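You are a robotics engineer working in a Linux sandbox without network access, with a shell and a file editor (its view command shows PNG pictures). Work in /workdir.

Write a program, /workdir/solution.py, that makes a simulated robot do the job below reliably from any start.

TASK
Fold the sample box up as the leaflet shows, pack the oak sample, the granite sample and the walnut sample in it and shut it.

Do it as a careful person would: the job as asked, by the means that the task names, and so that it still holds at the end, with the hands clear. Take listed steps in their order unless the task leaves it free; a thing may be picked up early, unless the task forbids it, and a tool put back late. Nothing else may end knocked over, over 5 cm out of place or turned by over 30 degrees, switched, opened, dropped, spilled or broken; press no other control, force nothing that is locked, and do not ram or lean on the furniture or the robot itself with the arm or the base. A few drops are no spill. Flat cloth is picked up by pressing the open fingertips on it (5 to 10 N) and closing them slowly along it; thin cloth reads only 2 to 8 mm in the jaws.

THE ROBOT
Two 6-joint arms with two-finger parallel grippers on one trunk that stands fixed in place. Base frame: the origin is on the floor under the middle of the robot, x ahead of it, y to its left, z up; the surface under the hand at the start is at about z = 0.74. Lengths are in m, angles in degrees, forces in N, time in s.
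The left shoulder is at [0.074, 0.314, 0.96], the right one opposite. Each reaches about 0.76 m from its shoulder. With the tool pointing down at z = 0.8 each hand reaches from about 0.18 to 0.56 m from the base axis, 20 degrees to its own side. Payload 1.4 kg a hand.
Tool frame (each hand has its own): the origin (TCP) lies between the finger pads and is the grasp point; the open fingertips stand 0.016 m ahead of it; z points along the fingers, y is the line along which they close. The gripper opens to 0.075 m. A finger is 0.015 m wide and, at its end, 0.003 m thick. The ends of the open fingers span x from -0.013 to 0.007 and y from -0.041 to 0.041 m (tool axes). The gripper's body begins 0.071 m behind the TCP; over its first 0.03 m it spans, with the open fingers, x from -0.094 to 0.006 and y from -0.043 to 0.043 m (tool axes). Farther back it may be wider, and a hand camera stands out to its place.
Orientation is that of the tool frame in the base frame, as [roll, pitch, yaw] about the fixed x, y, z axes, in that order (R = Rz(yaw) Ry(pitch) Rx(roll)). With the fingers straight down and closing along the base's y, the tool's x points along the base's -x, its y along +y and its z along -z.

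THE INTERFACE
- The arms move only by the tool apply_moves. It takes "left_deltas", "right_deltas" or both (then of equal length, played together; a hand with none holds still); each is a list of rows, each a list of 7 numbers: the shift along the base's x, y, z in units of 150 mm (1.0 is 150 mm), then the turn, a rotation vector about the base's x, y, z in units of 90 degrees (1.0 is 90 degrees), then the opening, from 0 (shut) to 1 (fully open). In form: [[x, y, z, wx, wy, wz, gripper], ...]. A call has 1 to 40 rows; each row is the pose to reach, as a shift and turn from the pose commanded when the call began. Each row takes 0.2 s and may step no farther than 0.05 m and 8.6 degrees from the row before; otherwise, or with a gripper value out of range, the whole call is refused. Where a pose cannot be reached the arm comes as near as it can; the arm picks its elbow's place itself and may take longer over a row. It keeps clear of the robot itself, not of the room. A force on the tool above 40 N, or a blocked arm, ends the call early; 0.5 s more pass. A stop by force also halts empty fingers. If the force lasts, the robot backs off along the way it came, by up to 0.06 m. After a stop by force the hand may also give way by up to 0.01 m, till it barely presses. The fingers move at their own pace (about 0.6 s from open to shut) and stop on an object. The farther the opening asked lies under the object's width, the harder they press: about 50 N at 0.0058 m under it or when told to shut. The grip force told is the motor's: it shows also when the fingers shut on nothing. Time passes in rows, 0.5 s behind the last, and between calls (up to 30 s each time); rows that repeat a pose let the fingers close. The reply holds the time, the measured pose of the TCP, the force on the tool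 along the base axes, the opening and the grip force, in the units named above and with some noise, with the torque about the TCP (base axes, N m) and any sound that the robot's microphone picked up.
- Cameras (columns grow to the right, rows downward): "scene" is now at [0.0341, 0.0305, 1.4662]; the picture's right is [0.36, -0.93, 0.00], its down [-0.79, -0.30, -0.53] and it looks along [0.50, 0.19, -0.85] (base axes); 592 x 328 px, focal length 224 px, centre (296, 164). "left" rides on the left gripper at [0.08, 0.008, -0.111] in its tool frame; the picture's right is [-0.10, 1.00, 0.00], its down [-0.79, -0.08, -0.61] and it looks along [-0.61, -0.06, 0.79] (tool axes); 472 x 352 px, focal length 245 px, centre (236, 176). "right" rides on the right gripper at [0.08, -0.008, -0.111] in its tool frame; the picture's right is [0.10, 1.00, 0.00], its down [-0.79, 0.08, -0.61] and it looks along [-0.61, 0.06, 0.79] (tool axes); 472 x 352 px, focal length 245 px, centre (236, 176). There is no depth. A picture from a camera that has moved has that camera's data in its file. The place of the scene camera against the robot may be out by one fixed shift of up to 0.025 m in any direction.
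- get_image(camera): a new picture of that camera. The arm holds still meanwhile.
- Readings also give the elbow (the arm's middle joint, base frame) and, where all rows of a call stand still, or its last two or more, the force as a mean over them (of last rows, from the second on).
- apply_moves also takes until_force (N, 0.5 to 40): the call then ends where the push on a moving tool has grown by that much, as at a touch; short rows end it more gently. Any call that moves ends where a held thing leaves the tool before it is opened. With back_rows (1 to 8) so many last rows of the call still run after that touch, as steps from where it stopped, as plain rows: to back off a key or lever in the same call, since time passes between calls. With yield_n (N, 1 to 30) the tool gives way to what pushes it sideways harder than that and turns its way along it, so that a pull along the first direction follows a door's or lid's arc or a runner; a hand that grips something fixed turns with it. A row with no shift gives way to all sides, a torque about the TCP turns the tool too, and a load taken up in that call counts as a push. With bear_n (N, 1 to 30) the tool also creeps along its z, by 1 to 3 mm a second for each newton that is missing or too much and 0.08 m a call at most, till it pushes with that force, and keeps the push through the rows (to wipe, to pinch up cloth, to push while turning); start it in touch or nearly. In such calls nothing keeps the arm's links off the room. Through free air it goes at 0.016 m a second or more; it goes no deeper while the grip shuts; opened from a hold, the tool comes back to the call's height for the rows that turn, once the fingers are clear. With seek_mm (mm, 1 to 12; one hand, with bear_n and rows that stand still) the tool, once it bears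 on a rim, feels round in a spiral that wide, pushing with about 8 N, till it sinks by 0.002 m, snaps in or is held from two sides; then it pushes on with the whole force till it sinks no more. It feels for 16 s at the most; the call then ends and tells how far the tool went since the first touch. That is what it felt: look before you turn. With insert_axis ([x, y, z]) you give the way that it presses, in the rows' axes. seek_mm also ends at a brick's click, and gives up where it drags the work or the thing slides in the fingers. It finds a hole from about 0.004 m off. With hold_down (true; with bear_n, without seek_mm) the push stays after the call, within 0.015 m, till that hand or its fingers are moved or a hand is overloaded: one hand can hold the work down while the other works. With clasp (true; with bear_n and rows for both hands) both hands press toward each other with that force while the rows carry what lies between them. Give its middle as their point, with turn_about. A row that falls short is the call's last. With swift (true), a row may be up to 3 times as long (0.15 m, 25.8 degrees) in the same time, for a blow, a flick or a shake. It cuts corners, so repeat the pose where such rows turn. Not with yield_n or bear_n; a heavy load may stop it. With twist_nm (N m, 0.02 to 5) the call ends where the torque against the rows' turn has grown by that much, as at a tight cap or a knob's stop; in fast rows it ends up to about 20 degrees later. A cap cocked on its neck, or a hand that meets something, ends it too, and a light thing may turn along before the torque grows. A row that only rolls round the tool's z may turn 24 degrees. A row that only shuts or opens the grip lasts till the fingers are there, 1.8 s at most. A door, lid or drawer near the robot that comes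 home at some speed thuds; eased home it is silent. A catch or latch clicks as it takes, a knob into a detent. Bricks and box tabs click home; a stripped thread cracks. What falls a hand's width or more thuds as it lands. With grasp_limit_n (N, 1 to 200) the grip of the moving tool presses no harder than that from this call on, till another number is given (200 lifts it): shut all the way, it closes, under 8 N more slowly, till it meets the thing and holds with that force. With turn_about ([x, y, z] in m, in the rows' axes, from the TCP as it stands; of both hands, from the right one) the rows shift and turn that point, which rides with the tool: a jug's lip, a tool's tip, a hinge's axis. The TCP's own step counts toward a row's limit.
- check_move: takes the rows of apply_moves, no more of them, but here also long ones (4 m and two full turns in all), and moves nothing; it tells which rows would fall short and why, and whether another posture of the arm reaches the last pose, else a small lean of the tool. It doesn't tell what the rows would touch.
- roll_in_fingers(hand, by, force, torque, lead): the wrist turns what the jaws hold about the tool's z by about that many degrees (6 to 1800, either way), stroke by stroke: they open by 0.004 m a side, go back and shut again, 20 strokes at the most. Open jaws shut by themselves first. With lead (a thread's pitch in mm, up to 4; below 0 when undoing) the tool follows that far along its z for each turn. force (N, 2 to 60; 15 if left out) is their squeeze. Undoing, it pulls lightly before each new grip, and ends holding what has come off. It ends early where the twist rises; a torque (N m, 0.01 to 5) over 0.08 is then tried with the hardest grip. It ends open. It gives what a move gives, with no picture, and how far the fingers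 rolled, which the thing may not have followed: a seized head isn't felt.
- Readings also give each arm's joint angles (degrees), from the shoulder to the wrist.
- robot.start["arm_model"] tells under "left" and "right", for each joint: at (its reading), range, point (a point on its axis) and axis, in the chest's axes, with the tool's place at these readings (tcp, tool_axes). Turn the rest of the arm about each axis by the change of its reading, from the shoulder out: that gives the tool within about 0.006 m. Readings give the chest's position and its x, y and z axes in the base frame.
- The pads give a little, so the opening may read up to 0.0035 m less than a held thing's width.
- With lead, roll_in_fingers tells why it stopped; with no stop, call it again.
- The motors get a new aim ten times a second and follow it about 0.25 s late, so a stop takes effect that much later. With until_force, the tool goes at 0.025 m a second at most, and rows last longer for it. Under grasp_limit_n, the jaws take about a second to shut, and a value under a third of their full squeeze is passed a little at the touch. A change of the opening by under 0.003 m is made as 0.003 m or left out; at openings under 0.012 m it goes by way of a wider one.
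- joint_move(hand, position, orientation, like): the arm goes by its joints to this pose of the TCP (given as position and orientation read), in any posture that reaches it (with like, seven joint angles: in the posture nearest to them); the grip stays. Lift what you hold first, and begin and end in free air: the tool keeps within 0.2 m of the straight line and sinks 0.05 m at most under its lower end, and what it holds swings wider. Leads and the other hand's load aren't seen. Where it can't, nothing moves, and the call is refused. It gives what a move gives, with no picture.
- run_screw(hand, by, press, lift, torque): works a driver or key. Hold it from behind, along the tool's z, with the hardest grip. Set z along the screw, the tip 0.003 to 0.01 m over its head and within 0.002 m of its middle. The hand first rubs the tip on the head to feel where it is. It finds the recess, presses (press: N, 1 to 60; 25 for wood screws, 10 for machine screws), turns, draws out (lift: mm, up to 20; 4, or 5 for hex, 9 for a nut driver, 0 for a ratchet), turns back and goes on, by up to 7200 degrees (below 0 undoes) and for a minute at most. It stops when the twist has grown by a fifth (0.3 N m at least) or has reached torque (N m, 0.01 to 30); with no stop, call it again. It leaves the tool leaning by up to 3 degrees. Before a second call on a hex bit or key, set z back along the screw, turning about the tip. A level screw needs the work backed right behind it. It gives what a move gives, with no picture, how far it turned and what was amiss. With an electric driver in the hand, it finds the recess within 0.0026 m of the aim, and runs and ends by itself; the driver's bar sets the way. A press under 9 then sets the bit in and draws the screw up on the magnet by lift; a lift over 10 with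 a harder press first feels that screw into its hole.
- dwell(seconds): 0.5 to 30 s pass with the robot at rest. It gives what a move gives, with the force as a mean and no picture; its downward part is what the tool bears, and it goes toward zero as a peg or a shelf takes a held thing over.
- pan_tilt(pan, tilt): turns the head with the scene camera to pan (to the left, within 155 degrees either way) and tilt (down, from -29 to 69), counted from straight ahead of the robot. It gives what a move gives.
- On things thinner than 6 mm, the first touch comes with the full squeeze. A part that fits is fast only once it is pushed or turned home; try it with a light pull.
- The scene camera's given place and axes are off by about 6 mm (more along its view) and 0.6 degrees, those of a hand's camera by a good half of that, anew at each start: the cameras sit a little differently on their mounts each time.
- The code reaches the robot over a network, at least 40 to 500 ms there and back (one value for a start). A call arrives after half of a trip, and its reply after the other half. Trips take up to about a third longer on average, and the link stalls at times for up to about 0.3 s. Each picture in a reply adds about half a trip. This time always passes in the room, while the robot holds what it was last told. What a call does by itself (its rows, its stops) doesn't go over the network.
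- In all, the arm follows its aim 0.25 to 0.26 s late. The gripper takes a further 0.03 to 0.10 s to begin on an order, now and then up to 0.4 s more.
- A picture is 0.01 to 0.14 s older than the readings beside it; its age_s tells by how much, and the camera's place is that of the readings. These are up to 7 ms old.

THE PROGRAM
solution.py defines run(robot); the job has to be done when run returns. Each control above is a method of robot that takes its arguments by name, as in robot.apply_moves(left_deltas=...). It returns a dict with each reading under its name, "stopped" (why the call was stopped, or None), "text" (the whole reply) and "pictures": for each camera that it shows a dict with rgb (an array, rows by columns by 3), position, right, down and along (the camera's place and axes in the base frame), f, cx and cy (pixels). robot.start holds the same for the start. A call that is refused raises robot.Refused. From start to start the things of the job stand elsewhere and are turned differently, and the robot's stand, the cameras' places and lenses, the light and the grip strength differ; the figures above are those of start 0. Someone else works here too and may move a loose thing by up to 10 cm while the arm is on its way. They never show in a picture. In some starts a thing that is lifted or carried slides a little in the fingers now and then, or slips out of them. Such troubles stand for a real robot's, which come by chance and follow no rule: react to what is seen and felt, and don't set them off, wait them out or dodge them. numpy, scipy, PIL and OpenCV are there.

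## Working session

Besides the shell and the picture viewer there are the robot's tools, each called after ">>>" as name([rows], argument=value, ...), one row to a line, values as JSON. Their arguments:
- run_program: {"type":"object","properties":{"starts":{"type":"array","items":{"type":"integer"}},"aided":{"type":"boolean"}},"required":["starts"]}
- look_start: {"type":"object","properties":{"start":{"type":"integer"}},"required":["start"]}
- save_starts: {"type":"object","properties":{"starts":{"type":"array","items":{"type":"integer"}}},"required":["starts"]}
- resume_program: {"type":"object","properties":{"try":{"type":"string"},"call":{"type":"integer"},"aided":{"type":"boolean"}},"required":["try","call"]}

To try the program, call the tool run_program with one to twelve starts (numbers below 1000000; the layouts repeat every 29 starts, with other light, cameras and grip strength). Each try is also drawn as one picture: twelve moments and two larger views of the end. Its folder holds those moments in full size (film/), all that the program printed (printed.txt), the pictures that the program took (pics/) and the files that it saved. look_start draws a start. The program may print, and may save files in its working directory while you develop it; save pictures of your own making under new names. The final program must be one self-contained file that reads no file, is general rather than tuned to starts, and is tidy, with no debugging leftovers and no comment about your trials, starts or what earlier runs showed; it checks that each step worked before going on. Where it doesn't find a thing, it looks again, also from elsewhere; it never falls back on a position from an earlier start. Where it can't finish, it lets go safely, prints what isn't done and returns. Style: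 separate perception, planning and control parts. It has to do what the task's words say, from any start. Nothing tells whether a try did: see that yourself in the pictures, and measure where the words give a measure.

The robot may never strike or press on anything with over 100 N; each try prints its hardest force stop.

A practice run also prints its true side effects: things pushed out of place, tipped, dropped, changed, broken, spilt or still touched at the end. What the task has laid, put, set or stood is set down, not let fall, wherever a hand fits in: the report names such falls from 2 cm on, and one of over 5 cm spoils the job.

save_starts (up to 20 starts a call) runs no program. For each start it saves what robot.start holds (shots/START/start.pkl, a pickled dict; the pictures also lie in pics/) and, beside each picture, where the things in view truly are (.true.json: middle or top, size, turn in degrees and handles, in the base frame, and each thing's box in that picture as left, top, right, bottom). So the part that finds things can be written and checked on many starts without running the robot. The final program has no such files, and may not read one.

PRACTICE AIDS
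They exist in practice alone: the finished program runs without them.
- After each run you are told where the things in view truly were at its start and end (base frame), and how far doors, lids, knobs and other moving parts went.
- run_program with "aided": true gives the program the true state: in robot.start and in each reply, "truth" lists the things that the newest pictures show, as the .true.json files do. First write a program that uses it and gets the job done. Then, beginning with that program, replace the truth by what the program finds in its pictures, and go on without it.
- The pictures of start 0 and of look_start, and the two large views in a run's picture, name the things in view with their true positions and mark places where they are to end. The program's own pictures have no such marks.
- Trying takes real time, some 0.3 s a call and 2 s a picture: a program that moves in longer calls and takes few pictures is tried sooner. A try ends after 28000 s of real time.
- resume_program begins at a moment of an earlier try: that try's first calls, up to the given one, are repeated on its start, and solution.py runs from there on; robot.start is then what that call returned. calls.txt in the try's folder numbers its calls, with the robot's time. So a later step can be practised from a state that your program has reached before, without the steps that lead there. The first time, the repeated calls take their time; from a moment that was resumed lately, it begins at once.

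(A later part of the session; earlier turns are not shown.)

```bash
cd /workdir; cat prog/p2_see.py
```

```text
# ---------------------------------------------------------------------------------------------
# Perception
# ---------------------------------------------------------------------------------------------

class Picture:
    """A picture with its camera, its colours measured against grey, and what the arms hide."""

    def __init__(self, shot, grey=None):
        self.f, self.centre = shot['f'], np.array([shot['cx'], shot['cy']]) - 0.5
        self.T = from_axes(shot['position'], [shot['right'], shot['down'], shot['along']])
        self.spread = np.array([1.2] * 3 + [0.2] * 3)
        rgb = cv2.GaussianBlur(shot['rgb'].astype('f4'), (0, 0), 0.7) + 3
        self.light = np.log(rgb.mean(2))
        colour = np.log(rgb[..., :1] / rgb[..., 1:])
        if grey is None:
            bright = colour[self.light > np.percentile(self.light, 40)]
            low, high = np.percentile(bright[:, 1], [10, 35])
            grey = bright[(bright[:, 1] >= low) & (bright[:, 1] <= high)].mean(0)
        self.grey = grey
        self.red, self.warm = (colour - grey).transpose(2, 0, 1).copy()
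        self.brown = np.maximum(self.warm - 5.5 * np.maximum(self.red - 0.4, 0), -0.1)
        self.free = np.ones_like(self.light)

    def error(self, true_camera):
        """The camera's shift in the base frame and its turn on its mount."""
        return true_camera[:3, 3] - self.T[:3, 3], self.T[:3, :3].T @ true_camera[:3, :3]

    def correct(self, error):
        self.T = pose(error[0]) @ self.T @ pose(R=error[1])
        self.spread = np.array([2] * 3 + [0.2] * 3)

    def pixels(self, points):
        """Pixels of points given in the camera's frame."""
        return points[..., :2] / np.maximum(points[..., 2:], 0.01) * self.f + self.centre

    def rays(self, pixels):
        return np.c_[(pixels - self.centre) / self.f, np.ones(len(pixels))]

    def cover(self, image, points, value, grow=0):
        """Paints the convex hull of points of the base frame into an image of this size."""
        points = apply(inverse(self.T), points)
        if points[:, 2].max() > 0.02:
            hull = cv2.convexHull(np.round(self.pixels(points).clip(-9e3, 9e3)).astype('i4'))
            cv2.fillConvexPoly(image, hull, value)
            if grow:
                cv2.polylines(image, [hull], True, value, 2 * grow)

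    def card(self):
        """1 where the colour is that of card, -1 where it is not, 0 where the view is barred."""
        return np.clip((self.brown - 0.26) / 0.12, -1, 1) * self.free

    def overhead(self, image, xs, ys, plane=pose([0, 0, TABLE])):
        """An image of this size resampled on a grid in a plane; 0 outside the view."""
        R, origin = (inverse(self.T) @ plane)[:3, :2], apply(inverse(self.T), plane[:3, 3])
        points = origin + xs[:, None, None] * R[:, 0] + ys[:, None] * R[:, 1]
        at = self.pixels(points).clip(-9e3, 9e3).astype('f4')
        return cv2.remap(image.astype('f4'), at[..., 0], at[..., 1], cv2.INTER_LINEAR)


def read(image, pixels):
    return map_coordinates(image, [pixels[..., 1], pixels[..., 0]], order=1, mode='nearest')


def span(middle, half, step):
    return middle + step * np.arange(-round(half / step), round(half / step) + 1)


# --- the bench ---

Bench = namedtuple('Bench', 'front right shirt')


def find_bench(picture):
    """The x of the table's front edge, the y of its right edge and of the shirt's right edge."""
    step = 0.004
    xs, ys = span(0.45, 0.4, step), span(-0.15, 0.65, step)
    orange = picture.overhead((picture.red > 0.5) * picture.free, xs, ys, up(on_table(0, 0), 15)) > 0.5
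    count, labels, stats, _ = cv2.connectedComponentsWithStats(orange.astype('u1'))
    if count < 2 or stats[1:, 4].max() * step ** 2 < 0.02:
        return None
    rows, columns = np.nonzero(labels == 1 + stats[1:, 4].argmax())
    shirt, near = ys[int(np.percentile(columns, 1))], int(np.percentile(rows, 1))
    light, warm, free = (picture.overhead(image, xs, ys)
                         for image in (picture.light, picture.warm, picture.free))
    bare = (free > 0.99) & (warm < 0.2)

    def first_edge(axis, start, rows):
        """The first line of the grid below start along which bare table meets the dark."""
        def beside(image, by):
            return np.roll(image, -by, axis)[rows]

        known = beside(bare, 2) & (beside(free, -2) > 0.99)
        dark = (known & (beside(light, 2) - beside(light, -2) > 0.15)).sum(1 - axis)
        lines = np.nonzero((dark * step > 0.12) & (dark > 0.4 * known.sum(1 - axis)))[0]
        lines = lines[(lines < start) & (lines > 3)]
        return int(np.median(lines[lines > lines.max() - 5])) if len(lines) else None

    front = first_edge(0, near + 3, slice(None))
    right = first_edge(1, np.searchsorted(ys, shirt - 0.3), slice(near, None))
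    return None if front is None or right is None else Bench(xs[front], ys[right], shirt)


# --- the box ---

def make_rim():
    """Points along the panels' edges: place, direction, panel and whether on its own crease."""
    def on_crease(ends, panel):
        return np.abs(np.cross(ends - panel.about, panel.axis)).max() < 0.2

    rows = []
    for i, (name, panel) in enumerate(PANELS.items()):
        points = OUTLINES[i] * 1000
        for ends in np.stack([points, np.roll(points, -1, 0)], 1):
            if not any(on_crease(ends, p) for p in PANELS.values() if p.parent == name):
                way = ends[1] - ends[0]
                count = int(np.linalg.norm(way) // 5)
                rows += [[*(ends[0] + way * (k + 0.5) / count) / 1000, *unit(way), i,
                          on_crease(ends, panel)] for k in range(count)]
    rows = np.array(rows)
    return rows[:, :3] * [1, 1, 0], rows[:, 3:6], rows[:, 6].astype(int), rows[:, 7] > 0


RIM_POINT, RIM_WAY, RIM_PANEL, RIM_CREASE = make_rim()
ALL_PANELS = np.ones(len(NAMES), bool)
Edges = namedtuple('Edges', 'pixel normal point panel bare')
Fit = namedtuple('Fit', 'box cameras doubt found share')


def depths(placed, rays):
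    """How far along each ray each panel lies; infinite where the ray misses it."""
    out = np.full((len(placed), len(rays)), np.inf)
    for i, T in enumerate(placed):
        origin, ways = -T[:3, 3] @ T[:3, :3], rays @ T[:3, :3]
        t = (CARD / 2000 - origin[2]) / np.where(np.abs(ways[:, 2]) < 1e-9, 1e-9, ways[:, 2])
        hit = (origin + t[:, None] * ways)[:, None] - OUTLINES[i]
        side = np.roll(OUTLINES[i], -1, 0) - OUTLINES[i]
        inside = (hit[..., 0] * side[:, 1] >= hit[..., 1] * side[:, 0]).all(1) & (t > 0)
        out[i, inside] = t[inside]
    return out


def visible_edges(picture, camera, box, panels):
    """The rim points of the chosen panels that stand out against what lies behind them."""
    placed = inverse(camera) @ frames(box)
    folded = np.array([abs(box.angles.get(name, 0)) > 30 for name in NAMES])
    chosen = panels[RIM_PANEL] & (folded[RIM_PANEL] | ~RIM_CREASE)
    panel = RIM_PANEL[chosen]
    R = placed[panel, :3, :3]
    point = np.einsum('nij,nj->ni', R, RIM_POINT[chosen]) + placed[panel, :3, 3]
    way, face = np.einsum('nij,nj->ni', R, RIM_WAY[chosen]), R[:, :, 2]
    across = np.cross(point, way)
    across *= np.where((across * np.cross(face, way)).sum(1) < 0, -1, 1)[:, None]
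    point = point + face * np.where((across * face).sum(1) > 0, 0.003, 0.0007)[:, None]
    normal = across[:, :2] / np.linalg.norm(across[:, :2], axis=1)[:, None]
    pixel = picture.pixels(point)
    ok = (point[:, 2] > 0.03) & (np.abs(pixel - picture.centre) < picture.centre - 5).all(1)
    ok &= read(picture.free, pixel) > 0.99
    pixel, normal, point, panel = pixel[ok], normal[ok], point[ok], panel[ok]
    before, behind = depths(placed, point), depths(placed, picture.rays(pixel + 4 * normal))
    before[panel, np.arange(len(panel))] = np.inf
    ok = (before.min(0) > 0.985) & (np.abs(behind - point[:, 2]).min(0) > 0.008)
    return Edges(pixel[ok], normal[ok], point[ok], panel[ok], np.isinf(behind.min(0))[ok])


def contrast(picture, edges, steps):
    """How well an edge shows at so many pixels beside each point: 1 is just enough."""
    normal = edges.normal[:, None]
    at = edges.pixel[:, None] + steps[:, None] * normal
    inside, outside = at - 1.3 * normal, at + 1.3 * normal
    colour = (read(picture.brown, inside) - read(picture.brown, outside)) / 0.12
    shade = np.abs(read(picture.light, inside) - read(picture.light, outside)) / 0.1
    return np.where(edges.bare[:, None], colour, shade) * (read(picture.free, at) > 0.99)


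def misses(picture, edges, reach):
    """How many pixels beside each point the edge is seen, and whether one is seen."""
    steps = np.arange(-reach - 0.5, reach + 0.6, 0.5)
    strength = contrast(picture, edges, steps)
    best = (np.minimum(strength, 4) * (1 - 0.4 * (steps / reach) ** 2)).argmax(1)
    best = np.clip(best, 1, len(steps) - 2)
    a, b, c = (strength[np.arange(len(best)), best + k] for k in (-1, 0, 1))
    fraction = np.clip(0.5 * (a - c) / np.minimum(a - 2 * b + c, -1e-6), -1.5, 1.5)
    return steps[best] + 0.5 * fraction, (b > 1) & (a > 0) & (c > 0)


def fit_edges(pictures, box, loose, slack, reaches, panels=ALL_PANELS):
    """Fits the box's pose, its angles and the cameras to the edges seen.

    slack tells how far the pose may be out, loose the same for the angles that may be.
    """
    first_camera = 6 + len(NAMES)
    spread = np.r_[slack, [loose.get(name, 1e-3) for name in NAMES],
                   np.ravel([p.spread for p in pictures])]
    x = np.zeros(len(spread))

    def unpack():
        angles = {name: box.angles.get(name, 0) + d for name, d in zip(NAMES, x[6:])}
        cameras = [p.T @ nudge(d) for p, d in zip(pictures, x[first_camera:].reshape(-1, 6))]
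        return Box(box.pose @ nudge(x[:6]), angles), cameras

    for reach in reaches:
        now, cameras = unpack()
        rows, wanted, trust, tried = [], [], [], 0
        for j, (picture, camera) in enumerate(zip(pictures, cameras)):
            placed, root = inverse(camera) @ frames(now), inverse(camera) @ now.pose
            edges = visible_edges(picture, camera, now, panels)
            miss, seen = misses(picture, edges, reach)
            P, n = edges.point, edges.normal
            g = np.c_[n, -(n * P[:, :2]).sum(1) / P[:, 2]] * picture.f / P[:, 2:]
            J = np.zeros((len(P), len(x)))
            J[:, :3] = g @ root[:3, :3] / 1000
            J[:, 3:6] = np.radians(np.cross(P - root[:3, 3], g) @ root[:3, :3])
            for i, (T, panel) in enumerate(zip(placed, PANELS.values())):
                moment = np.cross(P - apply(T, np.array(panel.about) / 1000), g)
                J[:, 6 + i] = np.radians(moment @ T[:3, :3] @ panel.axis) * MOVES_WITH[edges.panel, i]
            column = first_camera + 6 * j
            J[:, column:column + 6] = -np.c_[g / 1000, np.radians(np.cross(P, g))]
            rows.append(J[seen])
            wanted.append(miss[seen])
            trust.append(np.where(edges.bare, 1, 0.4)[seen])
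            tried += len(P)
        J, miss, trust = map(np.concatenate, (rows, wanted, trust))
        change = np.zeros(len(x))
        for _ in range(6):
            left = miss - J @ change
            weight = trust / (1 + (left / max(0.5, reach / 5)) ** 2) / max(0.7, reach / 2) ** 2
            H = J.T @ (weight[:, None] * J) + np.diag(spread ** -2.0)
            change = np.linalg.solve(H, J.T @ (weight * miss) - x / spread ** 2)
        x = x + change
    found = int((np.abs(left) < 1.2).sum())
    return Fit(*unpack(), np.linalg.inv(H), found, found / max(tried, 1))


def match_outline(pictures, box, reach, yaws, unsure={}):
    """Slides and turns the box's silhouette over the table to where card is seen.

    unsure gives the range of angles that are not known; what these panels sweep is left out.
    """
    step, half = 0.004, 0.36
    x, y = box.pose[:2, 3]
    xs, ys = span(x, half + reach / 1000, step), span(y, half + reach / 1000, step)
    seen = [p.overhead(p.card(), xs, ys) for p in pictures]
    moved = MOVES_WITH[:, [name in unsure for name in NAMES]].any(1)
    firm = list(itertools.compress(corners(box), ~moved))
    swept = [points for name, (low, high) in unsure.items() for angle in np.linspace(low, high, 5)
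             for points in itertools.compress(corners(bent(box, {name: angle})), moved)]
    size = 2 * round(half / step) + 1
    moves = (xs - x)[size // 2:-(size // 2)]
    cost = 2000 * (moves[:, None] ** 2 + moves ** 2)

    def shadow(polygons, turned, eye):
        image = np.zeros((size, size), 'u1')
        for points in polygons:
            rays = apply(turned, points) - eye
            ground = eye + rays * (TABLE - eye[2]) / np.minimum(rays[:, 2:], -0.02)
            cells = (ground[:, 1::-1] - [y, x]) / step + size // 2
            cv2.fillConvexPoly(image, np.round(cells * 16).astype('i4'), 1, shift=4)
        return image

    best = (-np.inf, box.pose)
    for yaw in yaws:
        turned, score = box.pose @ turn(Z, yaw) @ inverse(box.pose), -cost
        for picture, card in zip(pictures, seen):
            eye = picture.T[:3, 3]
            inside = shadow(firm, turned, eye)
            fringe = cv2.dilate(inside, np.ones((9, 9))) > inside | shadow(swept, turned, eye)
            score = score + cv2.matchTemplate(card, inside.astype('f4') - fringe, cv2.TM_CCORR)
        i, j = np.unravel_index(score.argmax(), score.shape)
        if score[i, j] > best[0]:
            best = (score[i, j], pose([moves[i], moves[j], 0]) @ turned @ box.pose)
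    return Box(best[1], box.angles)


def agreement(pictures, box, hinge):
    """How well the panels that move with a hinge agree with the edges and the card seen."""
    placed, score = frames(box), 0
    for picture in pictures:
        edges = visible_edges(picture, picture.T, box, MOVES_WITH[:, NAMES.index(hinge)])
        strength = contrast(picture, edges, np.arange(-1.5, 1.6, 0.75)).max(1, initial=0)
        score += (np.clip(strength, 0, 2) - 0.8).sum()
        covered = np.zeros_like(picture.light)
        for T, outline in zip(placed, OUTLINES):
            picture.cover(covered, apply(T, outline), 1)
        score += (covered * picture.card()).sum() / 25
    return score


def refit_box(pictures, box, slack, reaches, unsure=(), panels=ALL_PANELS):
    """Fits the box, standing on the table, to the edges near where they are expected."""
    loose = {name: 1.5 for name in NAMES if abs(box.angles.get(name, 0)) > 8}
    loose.update(dict.fromkeys(unsure, 6))
    fit = fit_edges(pictures, box, loose, [slack, slack, 0.3, 0.1, 0.1, slack / 3], reaches, panels)
    level = on_table(*fit.box.pose[:2, 3], heading(fit.box.pose[:, 0]))
    return fit._replace(box=Box(level, fit.box.angles))


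def track_box(pictures, box, unsure={}, reach=120):
    """Finds the box anew near where it was, and the unsure angles within their ranges."""
    firm = ~MOVES_WITH[:, [name in unsure for name in NAMES]].any(1)
    box = match_outline(pictures, box, reach, span(0, reach / 4, 3), unsure)
    box = match_outline(pictures, box, 12, span(0, 2, 1), unsure)
    box = refit_box(pictures, box, 6, (8, 5, 3), panels=firm).box
    for hinge, (low, high) in unsure.items():
        angles = np.arange(low, high + 1, 1.5 if hinge in ('floor', 'back', 'lid') else 3)
        scores = [agreement(pictures, bent(box, {hinge: angle}), hinge) for angle in angles]
        box = bent(box, {hinge: angles[np.argmax(scores)]})
    return refit_box(pictures, box, 6, (4, 3, 2, 2), unsure)


def convincing(fit):
    return fit.found > 50 and fit.share > 0.5


def find_box(picture, angles, unsure={}):
    """Searches the whole table for the box."""
    box = Box(on_table(0.45, -0.2), angles)
    return match_outline([picture], box, 300, range(0, 360, 4), unsure)


# --- calibration ---

ARM_SPREAD = np.r_[0.7, 0.7, 1, 2.5, 2.5, 2.5, [5] * 3, [0.4] * 3, [3.5] * 3, [0.4] * 3]


def fit_camera(picture, box, reach):
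    """Where a camera truly is, from its view of the box."""
    picture = copy.copy(picture)
    for slide, yaws in ((reach, span(0, 9, 3)), (12, span(0, 2, 1))):
        seen = match_outline([picture], box, slide, yaws)
        picture.T = box.pose @ inverse(seen.pose) @ picture.T
    picture.spread = np.array([20] * 3 + [4] * 3)
    return fit_edges([picture], box, {}, [1e-3] * 6, (20, 12, 8, 5, 3, 2, 2))


def find_finger_ends(pictures):
    """The pixels of the two open fingertips, which stay put while the background changes."""
    image = np.exp(np.percentile([p.light for p in pictures], 70, axis=0)).astype('f4')
    half, zoom, ends = 20, 6, []
    for near in pictures[0].pixels(apply(inverse(pictures[0].mount), FINGER_ENDS)):
        window = np.array([[1 / zoom, 0, near[0] - half], [0, 1 / zoom, near[1] - half]])
        patch = cv2.warpAffine(image, window, (2 * half * zoom,) * 2,
                               flags=cv2.WARP_INVERSE_MAP | cv2.INTER_CUBIC)
        dark = patch < (np.median(patch[:6 * zoom]) + np.percentile(patch[-5 * zoom:], 15)) / 2
        labels = cv2.connectedComponents(dark.astype('u1'))[1]
        rows, columns = np.nonzero(labels == np.bincount(labels[-1], dark[-1]).argmax())
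        end = columns[rows <= rows.min() + 2 * zoom].mean(), rows.min()
        ends.append(np.array(end) / zoom + near - half)
    return np.array(ends)


def calibrate_arm(chain, pictures, box, slack):
    """Offsets of the joints, the stand and the camera, from the hand's pictures of the box.

    Returns them with the box as the corrected arm sees it, or None if the pictures disagree.
    """
    views = []
    for picture in pictures:
        fit = fit_camera(picture, box, 80)
        if convincing(fit):
            doubt = fit.doubt[-6:, -6:] + np.diag([0.7] * 3 + [0.15] * 3) ** 2
            views.append((picture, inverse(box.pose) @ fit.cameras[0],
                          np.linalg.cholesky(np.linalg.inv(doubt)).T))
    if len(views) < 5:
        return None
    ends, first = find_finger_ends(pictures), pictures[0]
    spread = np.r_[ARM_SPREAD, slack, slack, slack / 5]

    def placed(x):
        return box.pose @ nudge([x[18], x[19], 0, 0, 0, x[20]])

    def residuals(x):
        arm, mount = chain.corrected(x), nudge(x[12:18])
        cameras = [weight @ offset(inverse(arm.forward(p.q)[0] @ p.mount @ mount) @ placed(x) @ seen)
                   for p, seen, weight in views]
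        fingers = first.pixels(apply(inverse(first.mount @ mount), FINGER_ENDS)) - ends
        return np.r_[np.ravel(cameras), fingers.ravel() / 0.4, x / spread]

    best = least_squares(residuals, np.zeros(21), loss='soft_l1', f_scale=2)
    errors = np.sqrt((best.fun[:6 * len(views)].reshape(-1, 6) ** 2).mean(1))
    if (errors < 2.5).sum() < max(5, 0.7 * len(views)):
        return None
    return best.x[:18], Box(placed(best.x), box.angles)
```

```bash
cd /workdir; cat prog/p3_samples.py; cat prog/p5_ctl.py
```

```text
# --- the samples ---

def between(image, low, high, soft):
    return np.clip(np.minimum(image - low, high - image) / soft + 0.5, 0, 1)


def material(picture, name):
    """From 0 to 1, how much each pixel looks like a sample's material."""
    red, warm = (cv2.GaussianBlur(image, (0, 0), 0.8) for image in (picture.red, picture.warm))
    light = picture.light - np.percentile(picture.light[picture.free > 0], 75)
    if name == 'oak':
        return between(warm, 0.24, 0.55, 0.1) * between(red, 0, 0.25, 0.05) * between(light, -0.6, 1, 0.6)
    if name == 'walnut':
        return (between(red - 0.43 * warm, 0.025, 1, 0.04) * between(red, 0.12, 0.46, 0.06)
                * between(light, -3, -0.3, 0.3))
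    specks = np.abs(picture.light - cv2.medianBlur(picture.light, 5))
    return between(warm, -1, 0.2, 0.1) * between(cv2.blur(specks, (5, 5)), 0.025, 1, 0.03)


def top_scores(picture, layers, plane, grid):
    """How well a sample's top face fits the picture, at the points of a square grid on a plane."""
    step, margin = 1000 * (grid[1] - grid[0]), round(0.05 / (grid[1] - grid[0]))
    wide = span(0, grid[-1] + margin * step / 1000, step / 1000)
    flat = picture.overhead(layers, wide, wide, plane)
    sums = cv2.integral(flat)

    def mean(x0, x1, y0, y1):
        x0, x1, y0, y1 = (slice(k, k + len(grid)) for k in
                          np.round(np.array([x0, x1, y0, y1]) / step + margin + 0.5).astype(int))
        total = sums[x1, y1] - sums[x0, y1] - sums[x1, y0] + sums[x0, y0]
        return total / ((x1.start - x0.start) * (y1.start - y0.start))

    def rim(near, far, a=SAMPLE_SIZE[0] / 2, b=SAMPLE_SIZE[1] / 2):
        return np.array([mean(a + near, a + far, 4 - b, b - 4), mean(-a - far, -a - near, 4 - b, b - 4),
                         mean(4 - a, a - 4, b + near, b + far), mean(4 - a, a - 4, -b - far, -b - near)])

    body, label, inner, outer = mean(-35, 13, -22, 22), mean(18, 30, -17, 17), rim(-4, 0), rim(0, 4)
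    seen = np.minimum(inner[..., 0], outer[..., 0]) > 0.99
    edges = np.minimum(np.linalg.norm((inner - outer)[..., 2:], axis=-1) / 0.3, 1) * seen
    paler = (label - body)[..., 2:] @ [1, -1] * (np.minimum(label, body)[..., 0] > 0.99)
    return (body[..., 1] - 0.5 * rim(3, 10)[..., 1].mean(0) - 0.5 * body[..., 0]
            + edges.mean(0) + np.clip(paler, 0, 0.5))


def match_sample(pictures, name, near, reach, step, yaws, heights):
    """The best place for a sample on a grid about a pose."""
    layers = [np.dstack([p.free, material(p, name) * p.free, p.light, 2 * p.warm]) for p in pictures]
    grid, best = span(0, reach / 1000, step / 1000), Sample(near, -np.inf)
    for yaw, height in itertools.product(yaws, heights):
        foot = near @ shift(z=height) @ turn(Z, yaw)
        scores = np.mean([top_scores(picture, own, up(foot, SAMPLE_SIZE[2]), grid)
                          for picture, own in zip(pictures, layers)], 0)
        i, j = np.unravel_index(scores.argmax(), scores.shape)
        if scores[i, j] > best.score:
            best = Sample(foot @ pose([grid[i], grid[j], 0]), scores[i, j])
    return best


def find_sample(pictures, name, point, reach, heights):
    """Searches about a point for a sample that lies at one of these heights over the table."""
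    rough = match_sample(pictures, name, on_table(*point[:2]), reach, 3, range(0, 360, 12), heights)
    rises = (-4, -2, 0, 2, 4) if len(heights) > 1 else [0]
    return match_sample(pictures, name, rough.pose, 8, 1, span(0, 8, 2), rises)


# ---------------------------------------------------------------------------------------------
# Control
# ---------------------------------------------------------------------------------------------

STIFFNESS = np.array([80, 80, 80, 11, 11, 10])
FRICTION_LAG = np.radians([0.3, 0.7, 0.5, 0.4, 0.55, 0.45])
MOST_GIVE = 90
Row = namedtuple('Row', 'command aim q way')


class Halted(Trouble):
    """A move has ended early."""


def bridge(command, row):
    """The rows that lead from a command to a row, none of them too long."""
    count = int(np.ceil(max(1, *np.divide(apart(row.command, command), (48, 8.4)))))
    return [row._replace(command=blend(command, row.command, (k + 1) / count)) for k in range(count)]


class Arm:
    """Turns aims into commands that allow for the arm's offsets, softness and friction."""

    def __init__(self, name, start):
        self.name = name
        chest = from_axes(start['chest position'], start['chest axes'])
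        self.nominal = self.chain = Chain(start['arm_model'][name], chest)
        self.mount, self.bias, self.squeeze, self.adrift = None, np.zeros(6), HARDEST, False
        self.read(start)
        self.last = Row(self.told, Aim(self.T, self.width), self.q, np.zeros(6))

    def read(self, reply):
        def reading(name):
            return np.array(reply[f'{self.name}_{name}'])

        R = Rotation.from_euler('xyz', reading('orientation'), degrees=True).as_matrix()
        self.told = pose(reading('position'), R)
        self.load = np.r_[reading('ft_force'), reading('wrist_torque')]
        self.width = 1000 * float(reading('gripper_width'))
        self.q = self.nominal.solve(self.told, np.radians(reading('joint angles'))[JOINTS])[0]
        self.T, self.J, self.joints = self.chain.forward(self.q)

    def correct(self, offsets):
        self.chain, self.mount = self.nominal.corrected(offsets), nudge(offsets[12:])
        self.T, self.J, self.joints = self.chain.forward(self.q)
        aim = self.last.aim._replace(T=self.chain.forward(self.last.q)[0])
        self.last = self.last._replace(aim=aim)

    def lose_track(self, stopped):
        """Starts anew from the readings, after a move that has not gone as commanded."""
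        sprung = self.nominal.forward(self.q - self.J.T @ self.load / STIFFNESS)[0]
        self.last = Row(self.told if stopped else sprung, Aim(self.T, self.last.aim.width), self.q,
                        self.last.way)
        self.adrift = True

    def rejoin(self, rows):
        """After a stop, the way back to rows that were meant to be played."""
        self.last = self.last._replace(command=self.told)
        return bridge(self.told, rows[0]) + rows[1:]

    def regain_track(self):
        """At rest in free air, tells the true command from how far the tool is off its aim."""
        wanted, command = self.nominal.forward(self.last.q)[0], self.last.command
        R = self.told[:3, :3] @ wanted[:3, :3].T @ command[:3, :3]
        command = pose(command[:3, 3] + self.told[:3, 3] - wanted[:3, 3], R)
        self.last, self.adrift = self.last._replace(command=command), False

    def bend(self, aim, q):
        """How far the joints give under an aim's load."""
        return self.chain.forward(q)[1].T @ np.r_[aim.force, aim.torque] / STIFFNESS

    def bearable(self, aims):
        """Eases the loads of a stroke that would end with its command far beyond the tool."""
        q = self.chain.solve(aims[-1].T, self.last.q)[0]
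        give = apart(self.chain.forward(q + self.bend(aims[-1], q))[0], aims[-1].T)[0]
        return [loaded(aim, MOST_GIVE / max(give, MOST_GIVE)) for aim in aims]

    def rows_to(self, before, aim, q):
        way = np.clip(before.way + 3 * (q - before.q) / FRICTION_LAG, -1, 1)
        joints = q + self.bias + way * FRICTION_LAG + self.bend(aim, q)
        command = self.nominal.forward(np.clip(joints, *(self.chain.range + [0.005, -0.005]).T))[0]
        return bridge(before.command, Row(command, aim, q, way))

    def straight_rows(self, aims, step, after=None):
        rows = [after or self.last]
        for aim in aims:
            start = rows[-1].aim
            sizes = (*apart(aim.T, start.T), np.linalg.norm(aim.force - start.force))
            count = int(np.ceil(max(1, *np.divide(sizes, (step, min(7, 0.4 * step + 2), 6))) - 1e-6))
            for s in np.arange(1, count + 1) / count:
                between = Aim(blend(start.T, aim.T, s),
                              *(a + s * (b - a) for a, b in zip(start[1:], aim[1:])))
                q, reached = self.chain.solve(between.T, rows[-1].q)
                if not reached:
                    raise Halted(f'the {self.name} hand cannot follow its path')
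                rows += self.rows_to(rows[-1], between, q)
        return rows[1:]

    def swing_rows(self, aim, after):
        goal, reached = self.chain.search(aim.T, after.q)
        if not reached:
            raise Halted(f'the {self.name} hand cannot get there')
        way = [self.chain.forward(q)[0] for q in np.linspace(after.q, goal, 9)]
        pace = np.max([np.divide(apart(A, B), (44, 7.6)) for A, B in zip(way, way[1:])])
        count, rows = int(8 * pace) + 1, [after]
        for s in np.arange(1, count + 1) / count:
            q, width = after.q + s * (goal - after.q), ramp(s, [0.2, 0.8], [after.aim.width, aim.width])
            rows += self.rows_to(rows[-1], Aim(self.chain.forward(q)[0], width), q)
        return rows[1:]

    def route_rows(self, aim, height):
        """The way to an aim on which the fingertips pass everything so high over the table."""
        self.bias = np.zeros(6)
        rows = self.straight_rows([aloft(self.chain, self.last.q, self.last.aim, height)], 40)
        rows += self.swing_rows(aloft(self.chain, rows[-1].q, aim, height), rows[-1])
        return rows + self.straight_rows([aim], 15, rows[-1])

    def trim(self):
        """At rest in free air, learns how far the arm is still off its aim."""
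        self.bias = self.bias + self.last.q - self.q

    def deltas(self, rows):
        sent, turned, out = self.last.command, np.zeros(3), []
        for row in rows:
            short = unspin(row.command[:3, :3] @ sent[:3, :3].T)
            long = short - 2 * np.pi * unit(short + 1e-9)
            turned = min((short, long), key=lambda way: np.linalg.norm(way - turned))
            out.append(np.r_[(row.command - sent)[:3, 3] / 0.15, turned / (np.pi / 2),
                             np.clip(row.aim.width / OPEN, 0, 1)].tolist())
        return out


class Rig:
    """The robot's two arms, its cameras and its microphone."""

    def __init__(self, robot):
        self.robot = robot
        self.arms = self.left, self.right = Arm('left', robot.start), Arm('right', robot.start)
        self.greys, self.head_error, self.sounds = {}, None, ''

    def call(self, control, **arguments):
        try:
            reply = getattr(self.robot, control)(**arguments)
        except self.robot.Refused as refusal:
            raise Halted(str(refusal)) from None
        if 'left_position' in reply:
            for arm in self.arms:
                arm.read(reply)
        self.sounds += ''.join(line for line in reply['text'].splitlines() if 'heard' in line)
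        return reply

    def picture(self, arm=None):
        """A picture from the camera on an arm, or from the one on the head."""
        camera = arm.name if arm else 'scene'
        picture = Picture(self.call('get_image', camera=camera)['pictures'][camera],
                          self.greys.get(camera))
        self.greys[camera] = picture.grey
        if arm:
            picture.q, picture.mount = arm.q, inverse(arm.told) @ picture.T
            picture.T = arm.T @ picture.mount @ (np.eye(4) if arm.mount is None else arm.mount)
        elif self.head_error is None:
            picture.spread = np.array([15] * 3 + [0.5] * 3)
        else:
            picture.correct(self.head_error)
        for other in self.arms:
            hulls = hand_hulls(other.T, other.width)
            for hull in hulls + ([] if other is arm else link_hulls(other.T, other.joints)):
                picture.cover(picture.free, hull, 0, 8 if other.mount is None else 3)
        return picture

    def play(self, rows, hold=1, squeeze=HARDEST):
        """Plays rows for one arm or both, and holds the last one."""
        count = max(map(len, rows.values())) + hold
        rows = {arm: own + own[-1:] * (count - len(own)) for arm, own in rows.items()}
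        for first in range(0, count, 40):
            part = {arm: own[first:first + 40] for arm, own in rows.items()}
            arguments = {f'{arm.name}_deltas': arm.deltas(own) for arm, own in part.items()}
            if any(arm.squeeze != squeeze for arm in part):
                arguments['grasp_limit_n'] = squeeze
            reply = self.call('apply_moves', **arguments)
            for arm, own in part.items():
                arm.last, arm.squeeze = own[-1], squeeze
            if reply['stopped']:
                return self.recover(reply, {arm: own[first:] for arm, own in rows.items()}, squeeze)
            for arm in part:
                if f'{arm.name} hand out of reach' in reply['text']:
                    arm.lose_track(False)
                    raise Halted('a hand has fallen short')

    def recover(self, reply, rows, squeeze):
        """A stop slackens both arms. The idle one takes up its hold again, and the other goes on
        if all that has happened is that its half-open jaws have lost touch with a flap."""
        number = int((re.findall(r'in row (\d+)', reply['text']) or [40])[0])
        rows = {arm: own[min(number, len(own)) - 1:] for arm, own in rows.items()}
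        idle = {arm: arm.rejoin([arm.last]) for arm in self.arms if arm not in rows}
        if 'left the tool' in reply['stopped'] and any(own[0].aim.width for own in rows.values()):
            return self.play({**idle, **{arm: arm.rejoin(rows[arm]) for arm in rows}}, 0, squeeze)
        for arm in rows:
            arm.last = rows[arm][0]
            arm.lose_track(True)
        if idle:
            self.play(idle)
        raise Halted(reply['stopped'])

    def move(self, paths, step=25, hold=1, squeeze=HARDEST):
        rows = {arm: arm.straight_rows(arm.bearable(aims), step) for arm, aims in paths.items()}
        self.play(rows, hold, squeeze)

    def clear(self, arm, plan, height):
        """Whether the robot finds that a plan's commands keep clear of its body and its other arm."""
        rows = arm.route_rows(plan[0].aims[0], height)
        some = list(np.linspace(0, len(rows) - 1, 8))
        for stroke in plan:
            rows += arm.straight_rows([loaded(aim, 1.25) for aim in stroke.aims], 40, rows[-1])
            some.append(len(rows) - 1)
        some += list(np.linspace(some[7], some[-1], 40 - len(some)))
        deltas = arm.deltas([rows[i] for i in sorted(set(map(round, some)))])
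        return 'fall short' not in self.call('check_move', **{f'{arm.name}_deltas': deltas})['text']

    def choose(self, arm, plans, height=0):
        """The first plan that the arm can get to and carry out."""
        for plan in plans:
            if within_reach(arm.chain, arm.last.q, plan) and self.clear(arm, plan, height):
                return plan
        raise Trouble(f'the {arm.name} hand cannot get there')

    def perform(self, arm, plan):
        for stroke in plan:
            if stroke.aims:
                self.move({arm: stroke.aims}, stroke.step, stroke.hold, stroke.squeeze)
            if stroke.exact:
                self.insist(arm)

    def insist(self, arm):
        """Pushes and presses harder till the tool is at its aim, or deeper."""
        for tries in (3, 2, 1, 0):
            aim = arm.last.aim
            miss = np.minimum(1000 * (aim.T - arm.T)[:3, 3], [np.inf, np.inf, 0])
            force = aim.force + [0.4, 0.4, 1.2] * miss
            if not tries or np.linalg.norm(miss) < 3.5 or np.linalg.norm(force) > 28:
                break
            self.move({arm: [aim._replace(force=force)]}, hold=2, squeeze=arm.squeeze)
        if np.linalg.norm(miss) > 12:
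            raise Halted('the hand is held up')

    def travel(self, arm, aim, height=0):
        self.play({arm: arm.route_rows(aim, height)}, 1 + 2 * arm.adrift)
        if arm.adrift:
            arm.regain_track()
            self.move({arm: [aim]})

    def park(self, arm, height):
        if apart(arm.last.aim.T, PARK[arm.name])[0] > 20:
            self.travel(arm, Aim(PARK[arm.name], arm.last.aim.width), height)

    def back_off(self, arm):
        """Opens the jaws a little and draws the hand out upward."""
        T, width = arm.last.aim.T, min(arm.width + 20, OPEN)
        self.move({arm: [Aim(T, width)]}, hold=3)
        ways = (Aim(tilted(arm.chain, up(T, 55), deg), width) for deg in (0, 8, -8, 16, 24))
        self.perform(arm, self.choose(arm, ([Stroke([way], 12)] for way in ways)))
```

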